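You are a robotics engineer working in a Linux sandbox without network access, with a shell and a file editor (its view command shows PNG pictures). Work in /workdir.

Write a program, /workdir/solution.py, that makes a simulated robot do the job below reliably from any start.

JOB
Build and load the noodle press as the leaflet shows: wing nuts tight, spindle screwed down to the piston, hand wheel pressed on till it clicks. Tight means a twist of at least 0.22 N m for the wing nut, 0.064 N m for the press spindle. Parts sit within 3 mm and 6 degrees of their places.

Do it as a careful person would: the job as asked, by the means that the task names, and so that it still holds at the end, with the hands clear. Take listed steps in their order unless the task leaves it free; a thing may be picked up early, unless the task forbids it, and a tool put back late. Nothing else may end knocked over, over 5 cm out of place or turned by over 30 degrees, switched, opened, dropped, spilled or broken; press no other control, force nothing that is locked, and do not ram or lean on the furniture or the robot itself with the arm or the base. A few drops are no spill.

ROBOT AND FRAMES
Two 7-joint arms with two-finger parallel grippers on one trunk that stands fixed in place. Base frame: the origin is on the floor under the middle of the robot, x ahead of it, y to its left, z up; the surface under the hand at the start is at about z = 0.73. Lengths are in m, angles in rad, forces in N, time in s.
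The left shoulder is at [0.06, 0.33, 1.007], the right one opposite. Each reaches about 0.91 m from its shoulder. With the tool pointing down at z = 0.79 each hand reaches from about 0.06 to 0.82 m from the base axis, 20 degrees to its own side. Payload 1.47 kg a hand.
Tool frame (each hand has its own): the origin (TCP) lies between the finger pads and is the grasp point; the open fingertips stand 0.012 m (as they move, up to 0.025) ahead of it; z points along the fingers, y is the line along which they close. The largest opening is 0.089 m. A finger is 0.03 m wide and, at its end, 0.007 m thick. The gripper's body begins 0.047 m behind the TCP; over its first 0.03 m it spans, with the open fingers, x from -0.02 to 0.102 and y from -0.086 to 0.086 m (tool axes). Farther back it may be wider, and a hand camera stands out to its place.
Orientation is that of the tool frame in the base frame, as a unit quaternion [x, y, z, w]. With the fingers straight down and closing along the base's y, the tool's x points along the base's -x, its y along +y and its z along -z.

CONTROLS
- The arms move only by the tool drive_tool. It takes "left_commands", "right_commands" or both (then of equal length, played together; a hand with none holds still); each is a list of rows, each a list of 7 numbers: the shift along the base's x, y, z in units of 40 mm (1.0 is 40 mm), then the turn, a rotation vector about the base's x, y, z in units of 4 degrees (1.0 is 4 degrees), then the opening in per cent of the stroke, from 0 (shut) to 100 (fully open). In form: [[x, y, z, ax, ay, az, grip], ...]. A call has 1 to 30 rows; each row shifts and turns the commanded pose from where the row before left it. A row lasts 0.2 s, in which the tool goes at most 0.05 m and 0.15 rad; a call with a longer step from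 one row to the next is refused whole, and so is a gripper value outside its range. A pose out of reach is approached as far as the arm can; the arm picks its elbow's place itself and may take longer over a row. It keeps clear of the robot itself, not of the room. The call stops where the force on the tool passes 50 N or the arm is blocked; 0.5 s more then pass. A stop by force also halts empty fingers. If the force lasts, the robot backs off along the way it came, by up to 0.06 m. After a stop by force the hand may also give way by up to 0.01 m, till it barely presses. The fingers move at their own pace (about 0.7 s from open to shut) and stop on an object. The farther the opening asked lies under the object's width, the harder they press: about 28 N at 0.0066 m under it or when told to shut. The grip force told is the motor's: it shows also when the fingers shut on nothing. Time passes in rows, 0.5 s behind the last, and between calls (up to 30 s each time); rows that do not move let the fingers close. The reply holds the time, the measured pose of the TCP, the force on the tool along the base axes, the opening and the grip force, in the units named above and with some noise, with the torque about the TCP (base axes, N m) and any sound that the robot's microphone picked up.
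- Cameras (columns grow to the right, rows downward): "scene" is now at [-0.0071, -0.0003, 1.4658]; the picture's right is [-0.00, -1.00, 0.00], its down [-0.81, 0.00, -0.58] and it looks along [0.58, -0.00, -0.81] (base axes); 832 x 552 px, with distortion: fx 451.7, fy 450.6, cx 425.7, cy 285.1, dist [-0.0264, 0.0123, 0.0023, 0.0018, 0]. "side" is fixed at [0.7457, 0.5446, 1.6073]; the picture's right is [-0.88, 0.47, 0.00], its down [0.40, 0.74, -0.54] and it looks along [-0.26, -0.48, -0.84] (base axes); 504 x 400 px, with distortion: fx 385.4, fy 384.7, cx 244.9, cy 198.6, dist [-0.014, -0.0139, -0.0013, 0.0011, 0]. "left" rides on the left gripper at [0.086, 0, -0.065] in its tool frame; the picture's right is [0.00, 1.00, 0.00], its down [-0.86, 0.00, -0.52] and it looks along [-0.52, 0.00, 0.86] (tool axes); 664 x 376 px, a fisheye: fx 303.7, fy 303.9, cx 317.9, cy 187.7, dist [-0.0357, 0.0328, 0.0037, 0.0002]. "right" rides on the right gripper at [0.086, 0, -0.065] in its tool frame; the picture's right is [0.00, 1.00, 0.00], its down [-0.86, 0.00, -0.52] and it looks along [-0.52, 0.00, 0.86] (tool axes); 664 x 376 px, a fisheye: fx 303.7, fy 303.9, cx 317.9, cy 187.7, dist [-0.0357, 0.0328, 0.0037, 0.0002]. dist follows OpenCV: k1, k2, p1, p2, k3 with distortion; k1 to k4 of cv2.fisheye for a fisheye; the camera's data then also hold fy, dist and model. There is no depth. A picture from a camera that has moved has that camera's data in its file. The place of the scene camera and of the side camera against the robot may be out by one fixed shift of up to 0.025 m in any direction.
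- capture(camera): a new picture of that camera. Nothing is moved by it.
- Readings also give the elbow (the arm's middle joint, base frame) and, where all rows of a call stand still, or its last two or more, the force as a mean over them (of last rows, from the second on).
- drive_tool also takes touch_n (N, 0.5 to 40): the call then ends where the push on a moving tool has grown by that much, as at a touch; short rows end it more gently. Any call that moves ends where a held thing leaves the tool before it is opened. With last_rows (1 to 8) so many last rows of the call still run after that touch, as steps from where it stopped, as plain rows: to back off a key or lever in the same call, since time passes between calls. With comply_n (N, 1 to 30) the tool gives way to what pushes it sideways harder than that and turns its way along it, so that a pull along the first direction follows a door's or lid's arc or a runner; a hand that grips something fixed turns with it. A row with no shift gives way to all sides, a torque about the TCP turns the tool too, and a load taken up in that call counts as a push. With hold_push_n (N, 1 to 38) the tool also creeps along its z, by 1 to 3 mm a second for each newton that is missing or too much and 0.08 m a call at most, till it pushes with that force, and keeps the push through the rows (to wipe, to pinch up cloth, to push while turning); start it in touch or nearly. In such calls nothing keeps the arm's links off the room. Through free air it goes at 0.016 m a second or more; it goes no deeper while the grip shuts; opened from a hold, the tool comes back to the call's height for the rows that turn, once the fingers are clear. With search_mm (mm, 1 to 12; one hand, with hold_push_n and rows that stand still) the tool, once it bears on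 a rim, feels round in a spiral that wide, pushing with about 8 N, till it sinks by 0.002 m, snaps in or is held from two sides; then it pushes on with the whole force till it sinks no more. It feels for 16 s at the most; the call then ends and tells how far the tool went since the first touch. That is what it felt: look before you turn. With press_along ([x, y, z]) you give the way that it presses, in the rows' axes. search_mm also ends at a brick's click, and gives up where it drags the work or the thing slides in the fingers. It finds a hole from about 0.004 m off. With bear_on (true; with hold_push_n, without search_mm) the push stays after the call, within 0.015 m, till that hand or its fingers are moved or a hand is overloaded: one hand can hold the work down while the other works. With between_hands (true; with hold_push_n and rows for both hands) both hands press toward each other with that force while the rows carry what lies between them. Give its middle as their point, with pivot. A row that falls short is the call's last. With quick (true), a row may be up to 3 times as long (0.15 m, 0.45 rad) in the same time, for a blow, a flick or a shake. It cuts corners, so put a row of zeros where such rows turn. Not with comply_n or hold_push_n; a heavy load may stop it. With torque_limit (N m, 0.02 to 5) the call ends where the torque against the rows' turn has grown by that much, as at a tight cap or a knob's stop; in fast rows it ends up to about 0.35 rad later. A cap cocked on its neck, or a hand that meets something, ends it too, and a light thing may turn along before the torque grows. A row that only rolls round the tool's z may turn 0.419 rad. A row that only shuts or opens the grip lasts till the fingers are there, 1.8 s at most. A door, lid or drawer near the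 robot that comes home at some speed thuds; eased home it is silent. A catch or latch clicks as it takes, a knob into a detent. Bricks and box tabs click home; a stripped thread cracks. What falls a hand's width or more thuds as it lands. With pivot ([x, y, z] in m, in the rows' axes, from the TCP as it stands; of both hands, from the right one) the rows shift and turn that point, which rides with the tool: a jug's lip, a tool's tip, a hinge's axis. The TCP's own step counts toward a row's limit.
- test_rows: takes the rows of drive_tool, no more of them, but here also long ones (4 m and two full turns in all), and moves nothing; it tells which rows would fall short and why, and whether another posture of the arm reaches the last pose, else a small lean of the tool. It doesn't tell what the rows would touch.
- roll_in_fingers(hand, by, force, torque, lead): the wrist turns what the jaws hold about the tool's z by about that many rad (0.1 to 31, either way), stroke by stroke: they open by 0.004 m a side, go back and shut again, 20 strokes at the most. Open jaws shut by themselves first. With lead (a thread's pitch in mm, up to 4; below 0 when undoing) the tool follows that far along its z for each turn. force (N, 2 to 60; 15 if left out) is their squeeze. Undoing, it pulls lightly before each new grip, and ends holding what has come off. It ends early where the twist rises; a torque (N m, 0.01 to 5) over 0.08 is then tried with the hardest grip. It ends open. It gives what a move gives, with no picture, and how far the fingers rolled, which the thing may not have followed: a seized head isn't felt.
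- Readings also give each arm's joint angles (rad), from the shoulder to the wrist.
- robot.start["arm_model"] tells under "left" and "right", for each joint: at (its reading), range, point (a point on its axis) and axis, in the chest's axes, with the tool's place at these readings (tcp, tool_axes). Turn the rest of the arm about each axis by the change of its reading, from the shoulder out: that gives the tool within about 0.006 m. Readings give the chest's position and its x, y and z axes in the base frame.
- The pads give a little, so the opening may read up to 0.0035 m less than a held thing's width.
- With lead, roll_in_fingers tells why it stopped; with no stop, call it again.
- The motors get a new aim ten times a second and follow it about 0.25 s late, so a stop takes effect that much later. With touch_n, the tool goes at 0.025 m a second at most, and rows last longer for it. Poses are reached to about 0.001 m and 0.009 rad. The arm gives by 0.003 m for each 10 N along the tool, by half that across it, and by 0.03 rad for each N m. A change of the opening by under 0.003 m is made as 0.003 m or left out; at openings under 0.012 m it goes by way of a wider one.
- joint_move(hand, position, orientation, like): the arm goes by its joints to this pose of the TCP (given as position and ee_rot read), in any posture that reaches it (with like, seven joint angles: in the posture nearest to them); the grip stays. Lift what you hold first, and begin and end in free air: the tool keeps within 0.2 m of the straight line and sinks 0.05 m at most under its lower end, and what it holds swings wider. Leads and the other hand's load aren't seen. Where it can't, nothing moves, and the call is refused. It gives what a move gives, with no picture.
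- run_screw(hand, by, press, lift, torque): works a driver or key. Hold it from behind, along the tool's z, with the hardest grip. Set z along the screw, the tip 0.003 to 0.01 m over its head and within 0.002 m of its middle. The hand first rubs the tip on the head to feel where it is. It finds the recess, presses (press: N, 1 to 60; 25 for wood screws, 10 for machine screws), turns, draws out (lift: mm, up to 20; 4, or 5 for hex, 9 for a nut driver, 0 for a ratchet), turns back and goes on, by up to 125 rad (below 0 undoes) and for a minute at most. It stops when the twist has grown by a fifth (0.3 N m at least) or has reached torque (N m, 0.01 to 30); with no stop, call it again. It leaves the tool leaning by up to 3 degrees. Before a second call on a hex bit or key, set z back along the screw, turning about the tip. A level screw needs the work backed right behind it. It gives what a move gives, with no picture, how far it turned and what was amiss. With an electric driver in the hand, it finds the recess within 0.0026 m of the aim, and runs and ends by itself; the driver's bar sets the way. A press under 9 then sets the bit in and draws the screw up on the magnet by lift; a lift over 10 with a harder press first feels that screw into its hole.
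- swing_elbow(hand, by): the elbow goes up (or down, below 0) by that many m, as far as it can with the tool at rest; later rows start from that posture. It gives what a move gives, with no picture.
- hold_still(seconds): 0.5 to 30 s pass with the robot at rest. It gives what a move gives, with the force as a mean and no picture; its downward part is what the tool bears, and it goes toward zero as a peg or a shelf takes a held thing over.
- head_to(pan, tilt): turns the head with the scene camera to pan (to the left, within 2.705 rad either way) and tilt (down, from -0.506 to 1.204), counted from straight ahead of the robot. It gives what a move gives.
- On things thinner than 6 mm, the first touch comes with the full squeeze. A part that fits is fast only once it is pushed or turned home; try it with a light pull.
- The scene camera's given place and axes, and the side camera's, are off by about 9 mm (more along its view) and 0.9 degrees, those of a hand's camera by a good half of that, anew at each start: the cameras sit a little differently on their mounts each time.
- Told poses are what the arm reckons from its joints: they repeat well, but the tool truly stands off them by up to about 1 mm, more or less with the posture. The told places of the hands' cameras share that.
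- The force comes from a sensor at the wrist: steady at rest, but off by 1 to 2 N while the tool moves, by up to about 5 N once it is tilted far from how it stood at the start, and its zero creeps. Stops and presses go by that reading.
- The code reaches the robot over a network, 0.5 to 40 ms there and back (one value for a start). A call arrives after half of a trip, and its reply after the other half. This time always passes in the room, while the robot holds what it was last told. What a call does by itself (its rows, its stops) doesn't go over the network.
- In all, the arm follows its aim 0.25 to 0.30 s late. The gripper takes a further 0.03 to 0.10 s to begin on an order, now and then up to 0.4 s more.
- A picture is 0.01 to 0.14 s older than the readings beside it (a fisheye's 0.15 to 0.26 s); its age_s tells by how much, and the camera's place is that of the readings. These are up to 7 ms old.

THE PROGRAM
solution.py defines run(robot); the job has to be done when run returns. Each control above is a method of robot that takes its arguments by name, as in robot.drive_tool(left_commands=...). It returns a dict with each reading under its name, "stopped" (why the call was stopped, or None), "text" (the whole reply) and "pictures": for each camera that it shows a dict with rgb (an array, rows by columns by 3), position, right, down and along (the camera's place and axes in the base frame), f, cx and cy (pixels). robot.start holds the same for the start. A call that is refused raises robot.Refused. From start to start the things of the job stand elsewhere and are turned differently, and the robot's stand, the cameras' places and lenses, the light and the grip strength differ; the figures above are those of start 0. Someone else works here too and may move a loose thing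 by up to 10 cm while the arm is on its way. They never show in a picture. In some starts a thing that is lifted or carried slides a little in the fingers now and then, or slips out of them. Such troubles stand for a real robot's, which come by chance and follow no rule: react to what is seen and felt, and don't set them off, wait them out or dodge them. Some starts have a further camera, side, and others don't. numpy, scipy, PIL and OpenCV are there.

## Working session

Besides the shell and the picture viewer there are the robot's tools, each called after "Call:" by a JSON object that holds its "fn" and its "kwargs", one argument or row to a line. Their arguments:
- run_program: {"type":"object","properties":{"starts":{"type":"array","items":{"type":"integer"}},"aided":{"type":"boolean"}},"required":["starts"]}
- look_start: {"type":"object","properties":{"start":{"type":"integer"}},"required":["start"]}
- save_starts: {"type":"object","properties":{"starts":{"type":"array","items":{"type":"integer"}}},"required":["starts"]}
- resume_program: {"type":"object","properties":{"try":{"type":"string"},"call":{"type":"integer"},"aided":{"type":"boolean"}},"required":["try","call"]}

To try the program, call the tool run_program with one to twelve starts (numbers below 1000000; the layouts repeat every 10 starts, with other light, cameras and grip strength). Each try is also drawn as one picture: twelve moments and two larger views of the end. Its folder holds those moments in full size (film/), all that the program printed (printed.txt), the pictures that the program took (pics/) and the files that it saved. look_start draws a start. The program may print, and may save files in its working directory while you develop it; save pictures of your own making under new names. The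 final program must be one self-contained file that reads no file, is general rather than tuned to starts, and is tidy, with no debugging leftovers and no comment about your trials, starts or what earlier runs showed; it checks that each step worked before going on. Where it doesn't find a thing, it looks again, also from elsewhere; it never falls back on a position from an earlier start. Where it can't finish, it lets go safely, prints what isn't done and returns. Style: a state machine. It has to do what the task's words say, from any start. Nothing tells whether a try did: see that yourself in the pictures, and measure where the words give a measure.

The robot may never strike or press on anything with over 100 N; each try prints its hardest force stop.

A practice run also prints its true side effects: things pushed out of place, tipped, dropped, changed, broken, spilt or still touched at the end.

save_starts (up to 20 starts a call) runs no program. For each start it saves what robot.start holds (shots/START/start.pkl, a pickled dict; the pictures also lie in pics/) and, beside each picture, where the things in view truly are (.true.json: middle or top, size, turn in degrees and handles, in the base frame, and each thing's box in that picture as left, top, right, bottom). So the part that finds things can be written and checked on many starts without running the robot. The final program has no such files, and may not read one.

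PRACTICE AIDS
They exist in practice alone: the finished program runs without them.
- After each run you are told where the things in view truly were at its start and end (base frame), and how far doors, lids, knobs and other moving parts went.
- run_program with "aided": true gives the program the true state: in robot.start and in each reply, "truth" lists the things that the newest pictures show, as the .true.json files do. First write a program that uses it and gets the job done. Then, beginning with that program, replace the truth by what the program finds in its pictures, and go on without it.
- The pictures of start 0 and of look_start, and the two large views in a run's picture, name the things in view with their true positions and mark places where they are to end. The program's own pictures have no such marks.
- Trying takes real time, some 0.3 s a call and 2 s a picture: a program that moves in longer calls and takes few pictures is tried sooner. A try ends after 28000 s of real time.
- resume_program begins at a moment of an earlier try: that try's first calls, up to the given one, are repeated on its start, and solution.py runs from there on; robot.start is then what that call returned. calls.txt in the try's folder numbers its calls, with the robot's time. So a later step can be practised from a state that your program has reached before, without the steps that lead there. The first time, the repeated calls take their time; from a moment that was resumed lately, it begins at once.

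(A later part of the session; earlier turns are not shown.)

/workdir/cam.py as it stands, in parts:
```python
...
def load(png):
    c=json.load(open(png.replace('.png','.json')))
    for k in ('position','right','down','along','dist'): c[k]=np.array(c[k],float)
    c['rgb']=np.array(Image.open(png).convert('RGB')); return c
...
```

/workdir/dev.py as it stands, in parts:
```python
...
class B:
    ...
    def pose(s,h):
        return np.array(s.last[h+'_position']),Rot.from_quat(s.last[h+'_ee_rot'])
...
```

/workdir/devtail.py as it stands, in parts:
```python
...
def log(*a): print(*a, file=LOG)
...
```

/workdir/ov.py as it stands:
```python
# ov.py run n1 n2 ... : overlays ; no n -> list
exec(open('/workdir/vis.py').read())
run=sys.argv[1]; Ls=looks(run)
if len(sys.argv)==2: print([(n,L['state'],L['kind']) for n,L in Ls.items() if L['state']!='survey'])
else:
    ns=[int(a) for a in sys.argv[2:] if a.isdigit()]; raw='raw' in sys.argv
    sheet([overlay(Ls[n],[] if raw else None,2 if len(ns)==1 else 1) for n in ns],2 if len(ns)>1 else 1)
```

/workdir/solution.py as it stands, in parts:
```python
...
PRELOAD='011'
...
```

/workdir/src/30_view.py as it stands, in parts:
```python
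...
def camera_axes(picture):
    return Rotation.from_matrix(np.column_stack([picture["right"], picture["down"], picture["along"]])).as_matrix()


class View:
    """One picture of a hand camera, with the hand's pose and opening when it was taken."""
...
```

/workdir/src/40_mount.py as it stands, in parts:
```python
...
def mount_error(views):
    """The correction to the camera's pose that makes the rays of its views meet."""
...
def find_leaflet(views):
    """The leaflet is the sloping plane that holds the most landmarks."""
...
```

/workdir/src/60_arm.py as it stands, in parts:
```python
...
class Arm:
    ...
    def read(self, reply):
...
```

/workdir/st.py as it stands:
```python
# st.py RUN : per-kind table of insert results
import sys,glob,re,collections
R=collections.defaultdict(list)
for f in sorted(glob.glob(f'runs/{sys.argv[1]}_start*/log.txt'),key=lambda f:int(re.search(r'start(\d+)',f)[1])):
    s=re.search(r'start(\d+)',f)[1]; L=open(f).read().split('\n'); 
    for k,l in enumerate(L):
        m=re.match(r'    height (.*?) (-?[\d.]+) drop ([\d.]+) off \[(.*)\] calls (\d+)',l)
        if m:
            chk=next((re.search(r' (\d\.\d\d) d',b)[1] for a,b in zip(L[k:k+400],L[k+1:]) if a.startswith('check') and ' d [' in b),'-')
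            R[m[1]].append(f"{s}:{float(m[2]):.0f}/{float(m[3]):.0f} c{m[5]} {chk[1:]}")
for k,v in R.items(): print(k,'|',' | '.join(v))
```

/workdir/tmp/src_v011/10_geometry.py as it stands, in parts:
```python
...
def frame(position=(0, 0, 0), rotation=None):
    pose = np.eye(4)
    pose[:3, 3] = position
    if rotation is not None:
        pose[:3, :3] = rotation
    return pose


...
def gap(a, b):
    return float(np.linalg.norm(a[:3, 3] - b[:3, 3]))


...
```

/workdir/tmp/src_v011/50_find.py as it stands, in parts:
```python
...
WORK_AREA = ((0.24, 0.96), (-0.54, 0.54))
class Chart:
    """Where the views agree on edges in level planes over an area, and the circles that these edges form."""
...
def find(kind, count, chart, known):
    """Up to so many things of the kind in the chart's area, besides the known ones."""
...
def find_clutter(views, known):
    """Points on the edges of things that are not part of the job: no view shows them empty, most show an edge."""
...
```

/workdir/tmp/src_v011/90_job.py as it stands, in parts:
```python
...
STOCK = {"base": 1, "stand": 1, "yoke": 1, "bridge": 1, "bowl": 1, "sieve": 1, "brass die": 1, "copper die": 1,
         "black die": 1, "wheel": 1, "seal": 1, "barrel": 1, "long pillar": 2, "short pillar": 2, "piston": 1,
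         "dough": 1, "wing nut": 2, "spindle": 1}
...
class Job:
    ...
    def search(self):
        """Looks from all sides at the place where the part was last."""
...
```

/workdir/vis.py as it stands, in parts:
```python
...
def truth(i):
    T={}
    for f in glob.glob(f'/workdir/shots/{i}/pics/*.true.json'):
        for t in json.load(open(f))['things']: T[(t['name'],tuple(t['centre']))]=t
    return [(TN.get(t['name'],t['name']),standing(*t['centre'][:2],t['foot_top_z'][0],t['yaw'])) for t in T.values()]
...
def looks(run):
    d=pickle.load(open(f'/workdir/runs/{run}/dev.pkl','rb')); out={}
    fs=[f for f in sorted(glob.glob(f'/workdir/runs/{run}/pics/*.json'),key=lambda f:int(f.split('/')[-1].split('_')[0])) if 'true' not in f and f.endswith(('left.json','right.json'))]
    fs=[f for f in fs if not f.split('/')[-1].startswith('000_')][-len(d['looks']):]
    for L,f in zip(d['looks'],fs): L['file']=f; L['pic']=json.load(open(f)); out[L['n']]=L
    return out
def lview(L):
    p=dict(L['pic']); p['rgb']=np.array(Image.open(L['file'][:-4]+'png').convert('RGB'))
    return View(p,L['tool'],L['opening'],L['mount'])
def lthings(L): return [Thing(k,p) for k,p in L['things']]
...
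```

View /workdir/start0/pics/000_scene.png

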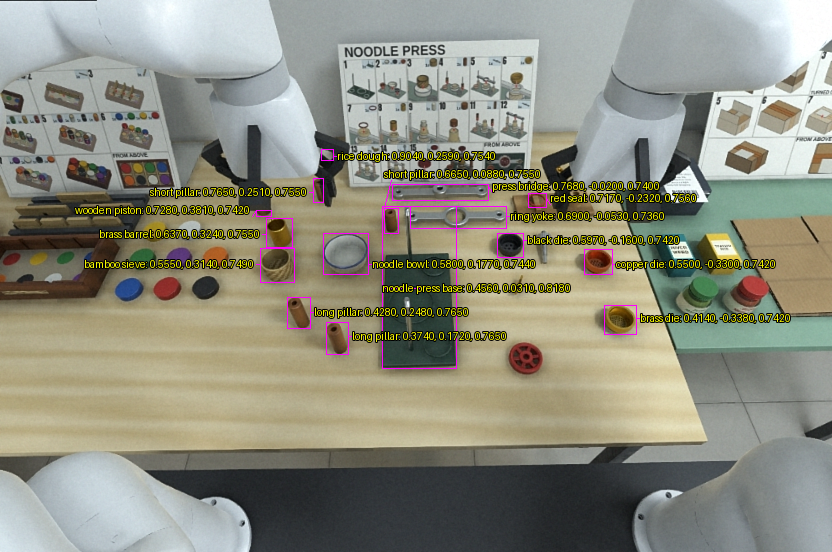

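```bash
cd /workdir && cat t6.py; ls runs/011_start0 | head; ls runs/011_start0/pics | head -8; cat runs/011_start0/pics/001_left.json 2>/dev/null || true; python3 st.py 011; tail -n 40 runs/011_start6/log.txt | cut -c1-220
```

```text
from vis import *
np.set_printoptions(precision=2,suppress=True)
KINDS={'base':1,'stand':1,'yoke':1,'bridge':1,'bowl':1,'sieve':1,'brass die':1,'copper die':1,'black die':1,'wheel':1,'seal':1,'barrel':1,'long pillar':2,'short pillar':2,'piston':1,'dough':1,'wing nut':2,'spindle':1}
W={}
for i in map(int,sys.argv[2:]):
    V=survey(i); T=truth(i); t=time.time(); K=[find_leaflet(V)]; C=Chart(V,WORK_AREA); out=[]
    for k,n in KINDS.items():
        F=find(k,n,C,K); K+=F
        if len(F)<n: out.append(f'MISSING {k}')
        for f in F:
            tr=[gap(q,f.pose) for n,q in T if n==k]
            out.append(f'{k[:6]} {f.score:.2f}'+(' WRONG' if tr and min(tr)>0.004 else ''))
    cl=find_clutter(V,K); W[i]=([(f.kind,f.pose) for f in K],cl)
    print(i,*out,'tilt',round(tilt_of(K[-1].pose)),len(cl),round(time.time()-t),flush=True)
pickle.dump(W,open(f'tmp/worlds{sys.argv[1]}.pkl','wb'))
calls.txt
dev.pkl
film
film.png
log.txt
pics
printed.txt
solution.py
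000_left.json
000_left.png
000_right.json
000_right.png
000_scene.json
000_scene.png
000_side.json
000_side.png
bowl | 0:-1/0 c2 .66 | 1:-0/0 c2 .63 | 2:1/0 c2 .55 | 3:1/0 c2 .49 | 4:0/0 c2 .72 | 5:1/0 c2 .73 | 6:-2/0 c2 .68 | 7:-0/0 c2 .68 | 8:3/0 c2 .78 | 8:1/0 c8 .70 | 9:-0/0 c2 .66
copper die | 0:-0/0 c8 .72 | 1:0/0 c6 .68 | 2:0/0 c4 .69 | 3:0/0 c2 .69 | 4:-0/0 c2 .75 | 5:2/0 c14 .72 | 6:-0/0 c2 .68 | 7:2/0 c2 .70 | 8:0/0 c10 .74 | 9:0/0 c6 .68
black die | 0:-0/0 c6 .50 | 1:-0/0 c10 .56 | 2:-0/0 c10 .55 | 3:0/0 c2 .49 | 4:0/0 c2 .63 | 5:0/0 c4 .50 | 6:1/0 c2 .54 | 7:0/0 c12 .56 | 8:0/0 c4 .62 | 9:-0/0 c12 .59
sieve | 0:1/0 c2 .75 | 1:2/0 c2 .61 | 1:2/0 c2 .75 | 2:1/0 c2 .70 | 3:2/0 c2 .74 | 4:1/0 c2 .71 | 5:1/0 c2 .72 | 6:2/0 c2 .74 | 7:1/0 c2 .72 | 8:1/0 c2 .69 | 9:1/0 c2 .77
short pillar | 0:3/3 c11 .00 | 0:3/3 c7 .00 | 1:18/18 c5 .42 | 1:17/18 c5 .63 | 2:2/3 c5 .00 | 2:17/18 c5 .32 | 3:2/3 c5 .00 | 3:2/3 c5 .00 | 4:1/3 c5 .59 | 4:141/18 c3 .14 | 5:66/3 c5 .62 | 5:2/3 c5 .44 | 6:157/18 c8 .35 | 6:18/18 c17 .00 | 7:5/6 c5 .28 | 7:19/18 c5 .57 | 8:146/3 c3 .24 | 8:18/18 c5 .39 | 9:17/18 c5 .57 | 9:18/18 c5 .38
yoke | 0:93/0 c23 .75 | 2:-0/0 c4 .59 | 4:-0/0 c4 .62 | 5:-0/0 c4 .63 | 6:-0/0 c4 .61 | 7:0/0 c4 .61 | 8:-2/0 c4 .62 | 9:0/0 c10 .60
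brass die | 0:3/3 c3 .70 | 2:3/3 c3 .63 | 4:3/3 c3 .73 | 5:4/3 c3 .71 | 6:3/3 c3 .71 | 7:3/3 c3 .73 | 8:3/3 c3 .71 | 9:3/3 c3 .73
seal | 0:16/14 c26 .00 | 2:16/14 c20 .00 | 4:16/14 c2 .00 | 5:14/14 c2 .00 | 6:15/14 c14 .00 | 6:14/14 c2 .00 | 7:14/14 c2 .00 | 8:16/14 c26 .00 | 9:16/14 c2 .00
barrel | 0:-3/0 c3 .43 | 2:-4/0 c3  | 4:-3/0 c3 .40 | 5:-2/0 c3 .40 | 6:-3/0 c3 .44 | 7:-3/0 c3 .40 | 9:-3/0 c3 .41
dough | 0:40/40 c4 .38 | 5:41/40 c4  | 6:40/40 c4 .81 | 7:40/40 c4 .75 | 9:40/40 c4 .73
piston | 0:10/10 c2 .40 | 6:10/10 c2 .53 | 7:11/10 c2 .56 | 9:10/10 c2 .64
long pillar | 0:6/6 c6 .71 | 0:6/6 c4 .68 | 6:6/6 c4 .72 | 6:7/6 c11 .61 | 7:6/6 c4 .72 | 9:7/6 c4 .68 | 9:6/6 c4 .63
bridge | 0:-2/0 c4 .02 | 9:-1/0 c6 .58
wing nut | 0:-2/0 c3 .23
  #421 t955  r n30  [0.748, -0.0894, 0.8271] F [0.42, 0.06, -0.04] T [0.01, 0.06, 0.01] w 0.0429 0.0 q7 -0.972 
  #422 capture
    fit bridge 0.56 d [0.08 0.13 0.  ] rot [ 0.    0.   -0.04] at [0.768, -0.02, 0.73]
take [14] bridge #422
  #423 t956  r n5  [0.7537, -0.0801, 0.804] F [0.11, -0.05, 0.22] T [-0.01, 0.0, -0.02] w 0.0429 0.1 q7 -0.972 
  #424 t959  r n10 {'touch_n': 3.5} [0.7633, -0.0627, 0.7636] F [0.1, 0.0, 0.4] T [-0.02, 0.03, -0.01] w 0.0429 0.2 q7 -0.984 
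  #425 t961  r n4  [0.7632, -0.0627, 0.7638] F [0.13, 0.04, 0.44] T [-0.03, 0.04, -0.01] w 0.0429 0.1 q7 -0.984 
  #426 capture
    fit bridge 0.00 d [-0.58 -2.46  0.  ] rot [0.   0.   2.79] at [0.7675, -0.0224, 0.73]
  TROUBLE the part is no longer where it was
recover [14] bridge #426
  #427 t962  r n3  [0.7632, -0.0627, 0.7638] F [0.12, 0.04, 0.41] T [-0.03, 0.03, -0.01] w 0.0429 0.2 q7 -0.984 
  #428 t964  r n10  [0.7524, -0.0823, 0.8095] F [0.08, 0.05, -0.01] T [0.0, 0.05, 0.0] w 0.0429 0.1 q7 -0.963 
search [14] bridge #428
  #429 t971  r n30  [0.6964, -0.0846, 0.9693] F [0.2, 0.5, 0.8] T [-0.07, 0.06, -0.02] w 0.0888 0.0 q7 2.11 
  #430 t972  r n8  [0.6924, -0.0851, 0.9735] F [0.0, 0.4, 0.5] T [-0.07, 0.03, -0.02] w 0.0888 0.1 q7 2.271  right hand out of reach, approached as far as the arm can: row 2 (row 2: joint 1 at its end (1 is at the should
  #431 capture
  #432 t974  r n13  [0.6899, -0.0884, 0.9763] F [-0.1, 0.1, 0.7] T [-0.03, 0.02, -0.03] w 0.0888 0.0 q7 1.936  right hand out of reach, approached as far as the arm can: row 6 (row 6: joint 1 at its end (1 is at the shou
  #433 capture
  #434 t976  r n17  [0.6865, -0.0845, 0.9778] F [0.1, 0.1, 0.8] T [-0.02, 0.04, -0.02] w 0.0888 0.0 q7 1.583  right hand out of reach, approached as far as the arm can: row 6 (row 6: joint 1 at its end (1 is at the shoul
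  TROUBLE the arm fell short
recover [14] bridge #434
  #435 t978  r n3  [0.6864, -0.0843, 0.9768] F [-0.04, 0.03, 0.81] T [-0.01, 0.01, -0.02] w 0.0429 0.0 q7 1.585 
  #436 t979  r n10  [0.6806, -0.0868, 0.9993] F [0.2, 0.3, 0.6] T [-0.05, 0.04, -0.02] w 0.0429 0.1 q7 1.576  right hand out of reach, approached as far as the arm can: row 4 (row 4: joint 1 at its end (1 is at the shoul
  TROUBLE the arm fell short
recover [14] bridge #436
  #437 t980  r n3  [0.6807, -0.0868, 0.9991] F [0.27, 0.2, 0.55] T [-0.03, 0.05, -0.02] w 0.0429 0.0 q7 1.576 
  #438 t982  r n10  [0.6698, -0.0921, 1.0321] F [-0.3, 0.6, 0.4] T [-0.09, -0.01, -0.03] w 0.0429 0.0 q7 1.574  right hand out of reach, approached as far as the arm can: row 5 (row 5: joint 1 at its end (1 is at the sho
  TROUBLE the arm fell short
recover [14] bridge #438
  #439 t983  r n3  [0.67, -0.0923, 1.0316] F [-0.17, 0.5, 0.47] T [-0.07, 0.01, -0.03] w 0.0429 0.1 q7 1.574 
  #440 t984  r n10  [0.6576, -0.0971, 1.0636] F [-0.1, 0.2, 0.8] T [-0.02, 0.01, -0.02] w 0.0429 0.0 q7 1.566  right hand out of reach, approached as far as the arm can: row 5 (row 5: joint 1 at its end (1 is at the shou
  TROUBLE the arm fell short
recover [14] bridge #440
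  #441 t986  r n3  [0.6577, -0.0971, 1.0633] F [-0.05, 0.22, 0.83] T [-0.04, 0.01, -0.02] w 0.0429 0.1 q7 1.566 
  #442 t988  r n10  [0.6343, -0.1072, 1.1131] F [-0.06, 0.37, 0.37] T [-0.03, 0.03, -0.03] w 0.0429 0.0 q7 1.562 
search [14] bridge #442
  #443 t991  r n15  [0.6763, -0.0912, 1.0101] F [-0.3, 0.1, 0.3] T [-0.02, -0.01, -0.03] w 0.0888 0.1 q7 2.279  right hand out of reach, approached as far as the arm can: row 9 (row 9: joint 1 at its end (1 is at the sho
  TROUBLE the arm fell short
give_up [14] bridge #443
```

```bash
cd /workdir
python3 - <<'EOF'
s=open('vis.py').read()
s=s.replace('''def lview(L):
    p=dict(L['pic']); p['rgb']=np.array(Image.open(L['file'][:-4]+'png').convert('RGB'))
    return View(p,L['tool'],L['opening'],L['mount'])''','''def lever(k,arm):
    r=pickle.load(open(f'/workdir/shots/{k}/start.pkl','rb')); p=r['pictures'][arm]
    return frame((np.array(p['position'])-r[arm+'_position'])@camera_axes(p))
def lview(L,mount=None):
    p=dict(L['pic']); p['rgb']=np.array(Image.open(L['file'][:-4]+'png').convert('RGB'))
    if mount is None:
        mount=L['mount']
        if np.linalg.norm(mount[:3,3])<0.05: mount=lever(0,L['arm'])@mount
    return View(p,L['tool'],L['opening'],mount)''')
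open('vis.py','w').write(s)
EOF
cat > pre.py <<'EOF'
from vis import *
cv2.setNumThreads(1)
for k in map(int,sys.argv[1:]):
    t=time.time(); Ls=[L for L in looks(f'011_start{k}').values() if L['state']=='survey'][:20]; V=[]; M=[]
    for arm in('left','right'):
        m=lever(k,arm); own=[lview(L,m) for L in Ls if L['arm']==arm]; c=mount_error(own); M.append(m@c)
        for v in own: v.pose=v.pose@c
        V+=own
    K=[find_leaflet(V)]; C=Chart(V,WORK_AREA); T=truth(k); out=[]
    for kind,n in STOCK.items():
        F=find(kind,n,C,K); K+=F
        if len(F)<n: out.append('MISSING '+kind)
        for f in F:
            tr=[gap(q,f.pose) for n,q in T if n==kind]
            out.append(f'{kind[:5]} {f.score:.2f}'+(f'/{min(tr)*1e3:.1f}' if tr else ''))
    cl=find_clutter(V,K)
    pickle.dump(dict(things=[(f.kind,f.pose) for f in K],clutter=cl,mounts=M),open(f'tmp/pre_{k}.pkl','wb'))
    print(k,*out,len(cl),round(time.time()-t),flush=True)
EOF
export OMP_NUM_THREADS=1 OPENBLAS_NUM_THREADS=1
python3 pre.py 0 1 2 3 4 > tmp/a.txt 2>&1 & python3 pre.py 5 6 7 8 9 > tmp/b.txt 2>&1; wait; cat tmp/a.txt tmp/b.txt
```

```text
0 base 0.57/0.9 stand 0.57 yoke 0.64/0.6 bridg 0.63/1.0 bowl 0.66/1.4 sieve 0.58/0.8 brass 0.53/0.5 coppe 0.53/0.6 black 0.50/1.2 wheel 0.63 seal 0.58/0.6 barre 0.61/0.7 long  0.78/0.7 long  0.76/0.2 short 0.71/0.8 short 0.68/1.0 pisto 0.70/1.6 dough 0.55/0.5 wing  0.49 wing  0.45 spind 0.40 5848 41
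1 base 0.55/0.7 stand 0.53 yoke 0.57/0.9 bridg 0.55/0.9 bowl 0.71/0.2 sieve 0.59/0.2 brass 0.54/0.9 coppe 0.55/1.2 black 0.55/0.9 wheel 0.61 seal 0.60/1.5 barre 0.61/1.1 long  0.80/0.1 long  0.67/0.1 short 0.73/0.6 short 0.71/0.1 pisto 0.74/0.2 dough 0.51/0.3 wing  0.50 wing  0.45 spind 0.32 5992 40
2 base 0.54/0.6 stand 0.54 yoke 0.67/1.3 bridg 0.63/1.8 bowl 0.63/0.2 sieve 0.50/0.9 brass 0.50/0.6 coppe 0.48/1.0 black 0.48/0.3 wheel 0.59 seal 0.56/0.6 barre 0.57/0.5 long  0.76/0.5 long  0.75/0.5 short 0.74/0.9 short 0.73/1.7 pisto 0.68/0.9 dough 0.56/0.8 wing  0.46 wing  0.44 spind 0.30 6064 44
3 base 0.61/0.9 stand 0.56 yoke 0.64/0.5 bridg 0.64/0.4 bowl 0.67/0.6 sieve 0.59/0.4 brass 0.55/0.4 coppe 0.54/1.5 black 0.52/0.6 wheel 0.59 seal 0.59/0.5 barre 0.58/0.3 long  0.73/0.8 long  0.70/0.1 short 0.78/0.3 short 0.74/0.8 pisto 0.75/0.5 dough 0.58/0.7 wing  0.47 wing  0.46 spind 0.45 6239 44
4 base 0.58/1.0 stand 0.52 yoke 0.59/0.8 bridg 0.60/1.3 bowl 0.72/0.8 sieve 0.59/0.3 brass 0.52/0.7 coppe 0.50/0.7 black 0.49/1.2 wheel 0.60 seal 0.55/0.7 barre 0.58/0.5 long  0.81/1.3 long  0.78/0.3 short 0.75/1.5 short 0.71/1.2 pisto 0.75/1.4 dough 0.52/1.9 wing  0.48 wing  0.45 spind 0.35 6747 43
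5 base 0.60/0.4 stand 0.59 yoke 0.63/1.2 bridg 0.62/1.2 bowl 0.70/0.7 sieve 0.56/1.1 brass 0.54/0.6 coppe 0.54/1.1 black 0.52/0.4 wheel 0.63 seal 0.58/0.8 barre 0.62/0.2 long  0.79/0.9 long  0.77/0.6 short 0.78/0.8 short 0.74/1.0 pisto 0.72/1.2 dough 0.55/0.8 wing  0.48 wing  0.44 spind 0.36 5593 41
6 base 0.56/0.4 stand 0.50 yoke 0.63/0.4 bridg 0.62/0.7 bowl 0.66/0.2 sieve 0.56/0.7 brass 0.50/0.3 coppe 0.51/1.2 black 0.53/0.8 wheel 0.61 seal 0.56/0.6 barre 0.57/0.7 long  0.74/0.7 long  0.72/0.3 short 0.75/0.2 short 0.71/0.1 pisto 0.69/0.2 dough 0.53/0.5 wing  0.49 wing  0.47 spind 0.40 6247 40
7 base 0.56/0.6 stand 0.59 yoke 0.63/1.2 bridg 0.63/1.0 bowl 0.71/0.2 sieve 0.53/0.6 brass 0.58/0.3 coppe 0.50/0.5 black 0.57/0.4 wheel 0.66 seal 0.62/0.9 barre 0.55/0.2 long  0.83/0.2 long  0.79/0.8 short 0.73/0.1 short 0.71/1.1 pisto 0.68/1.0 dough 0.56/1.0 wing  0.57 wing  0.55 spind 0.38 5497 42
8 base 0.57/0.3 stand 0.56 yoke 0.60/0.2 bridg 0.66/0.4 bowl 0.67/0.7 sieve 0.55/1.0 brass 0.54/0.3 coppe 0.56/1.1 black 0.52/0.4 wheel 0.61 seal 0.60/0.4 barre 0.53/0.2 long  0.73/0.4 long  0.67/0.8 short 0.71/0.7 short 0.69/0.4 pisto 0.68/0.6 dough 0.45/0.2 wing  0.48 wing  0.45 spind 0.42 9030 42
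9 base 0.53/0.4 stand 0.55 yoke 0.60/0.7 bridg 0.59/0.4 bowl 0.67/0.6 sieve 0.49/1.7 brass 0.56/0.4 coppe 0.55/0.5 black 0.57/0.5 wheel 0.61 seal 0.60/0.6 barre 0.53/0.5 long  0.76/1.0 long  0.69/1.3 short 0.74/0.6 short 0.74/1.0 pisto 0.71/0.5 dough 0.50/1.0 wing  0.55 wing  0.52 spind 0.44 5671 42
```

```bash
cd /workdir && grep -h -B1 "TROUBLE" runs/011_start*/log.txt | grep -v "^--" | cut -c1-130 | grep -v "fell short" | grep -v "^  #.*right hand out" | awk 'length>0' | grep -E "fit|TROUBLE" | head -70; grep -n "wing nut" runs/011_start0/log.txt | tail -12 | cut -c1-200; tail -n 14 runs/011_start0/log.txt | cut -c1-260
```

```text
  TROUBLE no grasp reaches the part
  TROUBLE no grasp reaches the part
  TROUBLE no grasp reaches the part
  TROUBLE no grasp reaches the part
  TROUBLE no grasp reaches the part
  TROUBLE no grasp reaches the part
  TROUBLE stopped in row 7 (right hand): the held thing left the tool; the commanded pose is now the measured one
  TROUBLE the part does not go into its seat
  TROUBLE no grasp reaches the part
  TROUBLE no grasp reaches the part
  TROUBLE no grasp reaches the part
  TROUBLE no grasp reaches the part
  TROUBLE no grasp reaches the part
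  TROUBLE no grasp reaches the part
  TROUBLE no grasp reaches the part
  TROUBLE no grasp reaches the part
  TROUBLE no grasp reaches the part
  TROUBLE no grasp reaches the part
  TROUBLE no grasp reaches the part
  TROUBLE no grasp reaches the part
  TROUBLE stopped in row 6 (right hand): the held thing left the tool; the commanded pose is now the measured one
  TROUBLE the part does not go into its seat
  TROUBLE the part does not go into its seat
  TROUBLE the part does not go into its seat
    fit dough 0.13 d [-0.18 -0.18  0.  ] rot [0. 0. 0.] at [0.8298, 0.2759, 0.73]
  TROUBLE the part is no longer where it was
    fit dough 0.17 d [-0.11 -0.46  0.  ] rot [0. 0. 0.] at [0.83, 0.2761, 0.73]
  TROUBLE the part is no longer where it was
    fit dough 0.13 d [-0.13 -0.23  0.  ] rot [0. 0. 0.] at [0.8296, 0.2761, 0.73]
  TROUBLE the part is no longer where it was
    fit dough 0.17 d [-0.02 -0.2   0.  ] rot [0. 0. 0.] at [0.8299, 0.2763, 0.73]
  TROUBLE the part is no longer where it was
    fit dough 0.14 d [-0.03  0.09  0.  ] rot [0. 0. 0.] at [0.8299, 0.2763, 0.73]
  TROUBLE the part is no longer where it was
    fit dough 0.14 d [-0.09 -0.31  0.  ] rot [0. 0. 0.] at [0.8299, 0.2762, 0.73]
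  TROUBLE the part is no longer where it was
    fit bridge 0.00 d [-0.58 -2.46  0.  ] rot [0.   0.   2.79] at [0.7675, -0.0224, 0.73]
  TROUBLE the part is no longer where it was
  TROUBLE stopped in row 6 (left hand): the held thing left the tool; the commanded pose is now the measured one
  TROUBLE the part does not go into its seat
  TROUBLE the part does not go into its seat
  TROUBLE the part does not go into its seat
  TROUBLE the part does not go into its seat
  TROUBLE the part does not go into its seat
853:survey [16] wing nut #577
898:  found [('leaflet', 0.0, '', [0.877, -0.024, 0.873]), ('base', 0.58, '', [0.456, 0.031, 0.818]), ('stand', 0.57, '', [0.718, -0.271, 0.75]), ('yoke', 0.64, '', [0.457, 0.045, 0.8]), ('bridge', 0.
899:choose [16] wing nut #621
901:recover [16] wing nut #621
902:survey [16] wing nut #621
947:  found [('leaflet', 0.0, '', [0.877, -0.024, 0.873]), ('base', 0.58, '', [0.456, 0.031, 0.818]), ('stand', 0.57, '', [0.718, -0.271, 0.75]), ('yoke', 0.64, '', [0.457, 0.045, 0.8]), ('bridge', 0.
948:choose [16] wing nut #665
950:recover [16] wing nut #665
951:survey [16] wing nut #665
996:  found [('leaflet', 0.0, '', [0.877, -0.024, 0.873]), ('base', 0.58, '', [0.456, 0.031, 0.818]), ('stand', 0.57, '', [0.718, -0.271, 0.75]), ('yoke', 0.64, '', [0.457, 0.045, 0.8]), ('bridge', 0.
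997:choose [16] wing nut #709
999:give_up [16] wing nut #709
  #700 t1522  r n21  [0.6807, -0.0194, 0.9789] F [-0.34, -0.5, 0.5] T [0.08, 0.02, 0.03] w 0.0889 0.1 q7 0.794 
  #701 capture
  #702 t1525  r n15  [0.7205, -0.2796, 0.9787] F [-0.48, -0.75, 0.28] T [0.06, -0.02, 0.03] w 0.0889 0.0 q7 0.805 
  #703 capture
  #704 t1529  r n16  [0.4201, -0.2199, 0.9799] F [-0.77, -0.66, 0.38] T [0.08, 0.0, 0.03] w 0.0889 0.1 q7 1.182 
  #705 capture
  #706 t1534  r n22  [0.5502, -0.3195, 0.9804] F [-0.6, -0.44, 0.26] T [0.02, -0.11, -0.01] w 0.0889 0.1 q7 1.929 
  #707 capture
  #708 t1538  r n13  [0.6001, -0.4998, 0.9802] F [-0.61, -0.65, 0.47] T [0.05, -0.11, -0.02] w 0.0889 0.0 q7 1.58 
  #709 capture
  found [('leaflet', 0.0, '', [0.877, -0.024, 0.873]), ('base', 0.58, '', [0.456, 0.031, 0.818]), ('stand', 0.57, '', [0.718, -0.271, 0.75]), ('yoke', 0.64, '', [0.457, 0.045, 0.8]), ('bridge', 0.63, '', [0.456, 0.047, 0.886]), ('bowl', 0.68, '', [0.456, 0.044
choose [16] wing nut #709
  TROUBLE no grasp reaches the part
give_up [16] wing nut #709
```

```bash
cd /workdir && python3 - <<'EOF'
import glob,re,collections
R=collections.defaultdict(list)
for f in sorted(glob.glob('runs/011_start*/log.txt')):
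    L=open(f).read().split('\n')
    for a,b in zip(L,L[1:]):
        m=re.match(r'carry \[\d+\] (.*) #',b); w=re.search(r' w ([\d.]+) ([\d.]+)',a)
        if m and w: R[m[1]].append(f'{float(w[1])*1e3:.1f}/{float(w[2]):.0f}')
for k,v in R.items(): print(k,*v[:14])
EOF
grep -h "heard" runs/011_start*/log.txt | sed 's/.*heard/heard/' | sort | uniq -c; grep -h -A14 "^insert \[15\]" runs/011_start0/log.txt | cut -c1-200 | head -30
```

```text
bowl 6.2/28 6.5/28 6.4/28 6.4/28 6.5/28 6.3/27 6.3/28 6.0/28 6.4/28 6.4/28 6.4/27 6.5/28
copper die 51.1/28 51.7/28 51.1/27 52.0/28 51.6/28 50.7/28 50.7/29 51.2/28 51.6/28 51.2/28 51.9/28 52.1/28
black die 51.5/28 51.1/28 51.6/27 51.6/28 51.5/27 52.1/28 51.9/28 51.7/28 51.2/28 51.5/28
sieve 58.9/27 56.8/28 56.8/28 58.8/28 58.8/28 58.5/28 58.7/28 58.8/28 58.4/28 58.8/28 56.7/28
short pillar 25.0/28 24.2/28 24.9/28 24.9/28 24.1/29 24.8/28 24.4/28 24.0/28 23.7/28 24.4/28 24.1/28 24.1/28 24.0/28 24.9/28
yoke 20.7/28 21.2/28 20.8/28 20.8/28 21.3/28 20.9/28 21.1/28 21.1/28
brass die 50.7/28 52.0/28 51.2/28 51.5/28 51.3/28 51.7/28 51.9/28 52.1/27
seal 37.1/1 38.0/1 37.2/1 37.2/0 37.2/1 37.2/1 37.6/0 37.2/1 37.2/1 37.2/0 37.9/0 38.1/1 38.1/1 37.5/2
barrel 40.6/28 40.4/28 40.3/28 39.9/28 40.5/28 39.6/28 39.6/28 39.7/28
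dough 30.0/1 30.0/1 30.0/1 30.4/1 30.7/1
piston 32.8/27 32.4/28 32.8/28 32.5/28
long pillar 24.2/28 24.2/28 24.3/28 24.9/28 24.8/28 23.9/28 23.9/28 23.9/28
bridge 21.8/28 22.0/28
wing nut 17.9/27 18.0/28
      6 heard: thud
insert [15] wing nut #403
  #404 t855  r n5  [0.3608, 0.0418, 0.94] F [-0.63, -0.33, -0.02] T [0.07, -0.1, 0.0] w 0.0179 28.0 q7 -2.321 
  #405 t858  r n14 {'touch_n': 3.5} [0.362, 0.0423, 0.9282] F [-0.2, -0.3, -0.2] T [0.07, -0.12, -0.01] w 0.0179 28.3 q7 -2.34 
  #406 t861  r n8 {'touch_n': 5.0} [0.3622, 0.0428, 0.9219] F [-0.4, 0.1, 0.5] T [0.06, -0.18, -0.01] w 0.0179 27.7 q7 -2.347 stopped in row 8 (right hand): the force on the tool changed by as muc
    height wing nut -2.2 drop 0.0 off [0.57 0.35] calls 3
screw [15] wing nut #406
  #407 t865  r n16 {'hold_push_n': 3, 'torque_limit': 0.192} [0.3613, 0.0435, 0.9208] F [-3.05, 0.43, 3.23] T [0.07, -0.11, 0.0] w 0.0179 28.3 q7 2.306 
  #408 t866  r n3  [0.3622, 0.0425, 0.9198] F [-0.98, -0.24, 0.6] T [0.07, -0.14, -0.01] w 0.0562 0.0 q7 2.293 
  #409 t867  r n1  [0.3622, 0.0425, 0.9197] F [-0.58, -0.42, 0.26] T [0.08, -0.09, -0.01] w 0.0562 0.0 q7 2.293 
  #410 t870  r n12  [0.3615, 0.0429, 0.9199] F [-0.71, -0.31, 0.27] T [0.07, -0.09, 0.0] w 0.0562 0.0 q7 -0.75 
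  #411 capture
    fit wing nut 0.59 d [-0.57 -5.97 -3.79] rot [-0.   -0.    0.85] at [0.362, 0.0377, 0.89]
  #412 t872  r n3  [0.3612, 0.043, 0.92] F [-2.07, -0.65, 0.45] T [0.05, -0.07, -0.01] w 0.0179 28.1 q7 -0.75 
  #413 t875  r n12 {'hold_push_n': 3, 'torque_limit': 0.192} [0.3614, 0.0425, 0.9193] F [-4.49, -1.73, 3.05] T [0.02, -0.12, 0.04] w 0.0179 27.9 q7 2.37 
  #414 t877  r n3  [0.3613, 0.0425, 0.9193] F [-0.96, -0.15, 0.25] T [0.01, -0.12, 0.01] w 0.0562 0.1 q7 2.372 
```

```bash
cd /workdir && grep -h -A90 "^screw \[15\]" runs/011_start0/log.txt | grep -v " n1 \| n3 \| n12  " | sed 's/hold_push_n/hp/; s/torque_limit/tl/' | cut -c1-190 | head -50
```

```text
screw [15] wing nut #406
  #407 t865  r n16 {'hp': 3, 'tl': 0.192} [0.3613, 0.0435, 0.9208] F [-3.05, 0.43, 3.23] T [0.07, -0.11, 0.0] w 0.0179 28.3 q7 2.306 
  #411 capture
    fit wing nut 0.59 d [-0.57 -5.97 -3.79] rot [-0.   -0.    0.85] at [0.362, 0.0377, 0.89]
  #413 t875  r n12 {'hp': 3, 'tl': 0.192} [0.3614, 0.0425, 0.9193] F [-4.49, -1.73, 3.05] T [0.02, -0.12, 0.04] w 0.0179 27.9 q7 2.37 
  #418 t885  r n12 {'hp': 3, 'tl': 0.192} [0.3614, 0.043, 0.9178] F [-1.95, 1.3, 3.08] T [0.01, -0.02, 0.02] w 0.0179 28.0 q7 2.41 
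  #423 t899  r n30 {'hp': 3, 'tl': 0.192} [0.3612, 0.0428, 0.9159] F [-0.8, -0.5, 2.9] T [0.05, -0.06, 0.02] w 0.0179 27.7 q7 1.904 
  #424 t901  r n9 {'hp': 3, 'tl': 0.192} [0.3612, 0.0428, 0.9158] F [-1.14, -0.29, 3.08] T [0.02, -0.07, 0.03] w 0.0179 27.8 q7 2.429 
  #429 t914  r n30 {'hp': 3, 'tl': 0.192} [0.3612, 0.0429, 0.9142] F [-0.9, -0.7, 3.1] T [0.03, -0.11, 0.04] w 0.0179 27.6 q7 1.922 
  #430 t917  r n9 {'hp': 3, 'tl': 0.192} [0.3613, 0.043, 0.9141] F [-0.79, -0.75, 3.21] T [0.07, -0.06, 0.04] w 0.0179 27.7 q7 2.44 
  #434 capture
    fit wing nut 0.60 d [-0.74 -5.68  0.28] rot [-0.    0.    2.76] at [0.3617, 0.0376, 0.8876]
  #436 t930  r n30 {'hp': 3, 'tl': 0.192} [0.3614, 0.0431, 0.9127] F [-0.8, -0.3, 2.7] T [-0.02, -0.03, 0.03] w 0.0179 28.0 q7 1.93 
  #437 t932  r n9 {'hp': 3, 'tl': 0.192} [0.3615, 0.0431, 0.9126] F [-0.84, -0.58, 3.08] T [0.02, -0.04, 0.04] w 0.0179 28.0 q7 2.452 
  #442 t946  r n30 {'hp': 3, 'tl': 0.192} [0.3612, 0.0431, 0.911] F [-0.8, -0.6, 3.0] T [0.02, -0.05, 0.04] w 0.0179 28.0 q7 1.934 
  #443 t948  r n9 {'hp': 3, 'tl': 0.192} [0.3613, 0.0431, 0.9108] F [-0.83, -1.18, 3.18] T [0.09, -0.01, 0.02] w 0.0175 27.7 q7 2.457 
  #448 t962  r n30 {'hp': 3, 'tl': 0.192} [0.3615, 0.0426, 0.9094] F [-0.7, -1.2, 3.2] T [0.0, -0.05, 0.04] w 0.0175 27.9 q7 1.939 
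  #449 t964  r n9 {'hp': 3, 'tl': 0.192} [0.3614, 0.0426, 0.9093] F [-0.84, -1.17, 2.88] T [0.0, -0.08, 0.04] w 0.0175 27.8 q7 2.466 
  #454 t977  r n30 {'hp': 3, 'tl': 0.192} [0.361, 0.0431, 0.9081] F [-0.4, 2.1, 2.1] T [0.03, -0.05, 0.05] w 0.0175 27.9 q7 1.948 
  #455 t980  r n9 {'hp': 3, 'tl': 0.192} [0.3613, 0.0431, 0.908] F [-0.71, 1.81, 3.41] T [0.03, -0.04, 0.03] w 0.0175 28.0 q7 2.47 
  #459 capture
    fit wing nut 0.35 d [-0.59  2.05  3.41] rot [-0.    0.    2.44] at [0.3616, 0.0454, 0.8839]
  #461 t994  r n30 {'hp': 3, 'tl': 0.192} [0.3615, 0.0425, 0.9058] F [-1.0, -0.7, 2.9] T [0.0, -0.05, 0.03] w 0.0175 28.2 q7 1.955 
  #462 t996  r n9 {'hp': 3, 'tl': 0.192} [0.3614, 0.0425, 0.9057] F [-0.89, -0.72, 3.0] T [0.01, -0.08, 0.03] w 0.0175 27.8 q7 2.47 
  #467 t1010  r n30 {'hp': 3, 'tl': 0.192} [0.3614, 0.0424, 0.9044] F [-1.0, -1.1, 3.0] T [0.06, -0.07, 0.04] w 0.0175 27.8 q7 1.96 
  #468 t1012  r n9 {'hp': 3, 'tl': 0.192} [0.3612, 0.0423, 0.9043] F [-1.12, -0.63, 2.77] T [0.01, -0.06, 0.03] w 0.0175 27.7 q7 2.477 
  #473 t1024  r n30 {'hp': 3, 'tl': 0.192} [0.3616, 0.0427, 0.9024] F [-0.4, 0.2, 0.8] T [0.05, -0.09, -0.09] w 0.0164 27.9 q7 1.021 stopped in row 20 (right hand): the torque grew by the am
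  #474 t1026  r n4  [0.3616, 0.0427, 0.9024] F [-0.62, 0.12, 0.36] T [0.07, -0.1, -0.16] w 0.0164 27.7 q7 1.021 
  #475 t1027  r n5  [0.3616, 0.0427, 0.9024] F [-0.48, -0.76, 0.02] T [0.09, -0.08, 0.21] w 0.0164 27.4 q7 1.063 
  #476 t1028  r n4  [0.3616, 0.0427, 0.9024] F [-0.62, -0.72, -0.01] T [0.05, -0.1, 0.21] w 0.0164 27.6 q7 1.065 
  #477 t1030  r n5  [0.3616, 0.0427, 0.9024] F [-0.35, -0.61, -0.12] T [0.05, -0.08, 0.23] w 0.0164 27.6 q7 1.112 
  #478 t1031  r n4  [0.3616, 0.0427, 0.9024] F [-0.32, -0.51, -0.07] T [0.0, -0.06, 0.22] w 0.0164 27.7 q7 1.114 
  #479 t1033  r n5  [0.3616, 0.0427, 0.9024] F [-0.22, -0.6, 0.05] T [0.05, -0.08, 0.28] w 0.0164 27.7 q7 1.166 
  #480 t1034  r n4  [0.3616, 0.0427, 0.9024] F [-0.28, -0.52, 0.06] T [0.05, -0.08, 0.2] w 0.0164 28.2 q7 1.166 
  #481 t1036  r n5  [0.3616, 0.0427, 0.9024] F [-0.39, -0.75, 0.1] T [0.06, -0.09, 0.26] w 0.0164 27.7 q7 1.215 
  #482 t1037  r n4  [0.3616, 0.0427, 0.9024] F [-0.47, -0.77, 0.09] T [0.11, -0.11, 0.26] w 0.0164 27.5 q7 1.215 
  #483 t1039  r n5  [0.3616, 0.0427, 0.9024] F [-0.29, -0.72, 0.06] T [0.04, -0.12, 0.28] w 0.0164 28.1 q7 1.272 
  #484 t1040  r n4  [0.3616, 0.0427, 0.9024] F [-0.33, -0.73, 0.05] T [0.07, -0.11, 0.27] w 0.0164 28.2 q7 1.272 
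  #485 t1042  r n5  [0.3615, 0.0427, 0.9024] F [-0.25, -0.78, 0.15] T [0.01, -0.13, 0.59] w 0.0168 28.1 q7 1.312 
  #486 t1043  r n4  [0.3615, 0.0427, 0.9024] F [-0.4, -0.61, 0.16] T [0.0, -0.09, 0.55] w 0.0168 27.4 q7 1.314 
release [15] wing nut #486
  #488 t1047  r n10  [0.3616, 0.0425, 0.9519] F [-0.63, -0.26, 0.02] T [0.04, -0.08, -0.01] w 0.0558 0.1 q7 1.312 
  #489 capture
check [15] wing nut #489
    fit wing nut 0.23 d [-0.6   0.08  0.  ] rot [ 0.    0.   -1.64] at [0.3614, 0.0417, 0.888]
choose [16] wing nut #489
```

```bash
cd /workdir && python3 ov.py 011_start0 | tr -d "'" | tail -c 1500 | head -c 100; python3 ov.py 011_start0 391 411 459 489 raw 2>&1 | tail -1; grep -n -A32 "^carry \[14\]" runs/011_start0/log.txt | cut -c1-170 | head -40
```

```text
illar), (136, carry, short pillar), (138, carry, short pillar), (152, release, short pillar), (155, 608:carry [14] bridge #376
609-  #377 t799  l n8  [0.7623, 0.0249, 0.7985] F [0.04, -0.08, -1.42] T [0.08, 0.05, -0.02] w 0.0215 27.6 q7 -0.841 
610-  #378 t805  l n29  [0.3824, 0.0397, 0.988] F [-0.62, 1.08, -1.81] T [-0.13, 0.0, -0.05] w 0.0211 28.3 q7 1.468 
611-  #379 capture
612-  #380 t807  l n8  [0.4129, 0.0392, 0.9726] F [-0.26, 0.88, -2.03] T [-0.16, -0.02, -0.08] w 0.0211 28.4 q7 1.396 
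613-  #381 capture
614-align [14] bridge #381
615-    fit base 0.72 d [0.4  0.63 0.  ] rot [0.   0.   0.21] at [0.4568, 0.0327, 0.73]
616-    fit rod 0.00 d [0. 0. 0.] rot [0. 0. 0.] at [0.3616, 0.0443, 0.73]
617-    fit rod 0.00 d [0. 0. 0.] rot [0. 0. 0.] at [0.5516, 0.047, 0.73]
618-    inhand bridge 0.19 d [-0.12  3.93  1.28] rot [ 0.    1.44 -0.  ] seat [0.4566, 0.0457, 0.876]
619-insert [14] bridge #381
620-  #382 t809  l n5  [0.4134, 0.0443, 0.9505] F [-0.28, 2.46, 0.39] T [-0.04, -0.17, -0.04] w 0.0211 28.1 q7 1.403 
621-  #383 t812  l n14 {'touch_n': 3.5} [0.4135, 0.0436, 0.9382] F [-0.9, 2.2, -1.0] T [-0.16, -0.03, -0.06] w 0.0211 28.3 q7 1.393 
622-  #384 t814  l n7 {'touch_n': 6.0} [0.4131, 0.0451, 0.9174] F [-0.6, 3.6, -0.1] T [0.15, -0.13, 0.09] w 0.0211 27.5 q7 1.401 
623-  #385 t817  l n9 {'touch_n': 5.0} [0.4135, 0.0455, 0.9105] F [-1.4, 5.3, 1.6] T [0.17, -0.09, 0.11] w 0.0211 27.9 q7 1.398 
624-    height bridge -2.1 drop 0.0 off [-0.25  2.61] calls 4
625-release [14] bridge #385
626-  #386 t819  l n3  [0.4136, 0.0455, 0.9105] F [-0.61, 1.37, -0.28] T [-0.17, -0.09, -0.09] w 0.0304 0.2 q7 1.393 
627-  #387 t821  l n10  [0.3964, 0.0328, 0.9554] F [-0.52, 1.39, -0.18] T [-0.18, -0.07, -0.09] w 0.0304 0.1 q7 1.419 
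628-  #388 capture
629-check [14] bridge #388
630-    fit bridge 0.02 d [-6.83  1.34  0.  ] rot [ 0.    0.   -0.31] at [0.4495, 0.0496, 0.876]
631-choose [15] wing nut #388
632-  PLAN wing nut direct True right cost 1.1 (1.0 0.0 0.0) w 0.018 lean -0 tip [0. 0. 2.] drop 0.0 | sw0 r-45 s0.391 | sw0 r-5 s0.437 cpu 0.2
633-approach [15] wing nut #388
634-  #389 t826  l n22  [0.2996, 0.5009, 1.0989] F [-0.18, 0.27, 0.17] T [-0.01, -0.02, 0.0] w 0.0304 0.0 q7 0.986 
635-  #390 t832  r n21  [0.4961, -0.164, 0.826] F [-0.58, -0.13, -0.09] T [0.05, -0.14, 0.01] w 0.0398 0.1 q7 0.265 
636-  #391 capture
637-    fit wing nut 0.65 d [-0.72 -0.5   0.  ] rot [ 0.    0.   -0.11] at [0.4959, -0.1646, 0.73]
638-take [15] wing nut #391
639-  #392 t833  r n5  [0.4953, -0.1654, 0.8009] F [-0.63, -0.12, -0.11] T [0.0, -0.1, 0.01] w 0.0398 0.0 q7 0.232 
640-  #393 t836  r n10 {'touch_n': 3.5} [0.4955, -0.1654, 0.7561] F [-0.7, -0.3, 0.3] T [0.06, -0.11, 0.0] w 0.0398 0.1 q7 0.162 
```

```bash
cd /workdir && python3 ov.py 011_start0 381 388 411 489 raw
```

```text
(no output)
```

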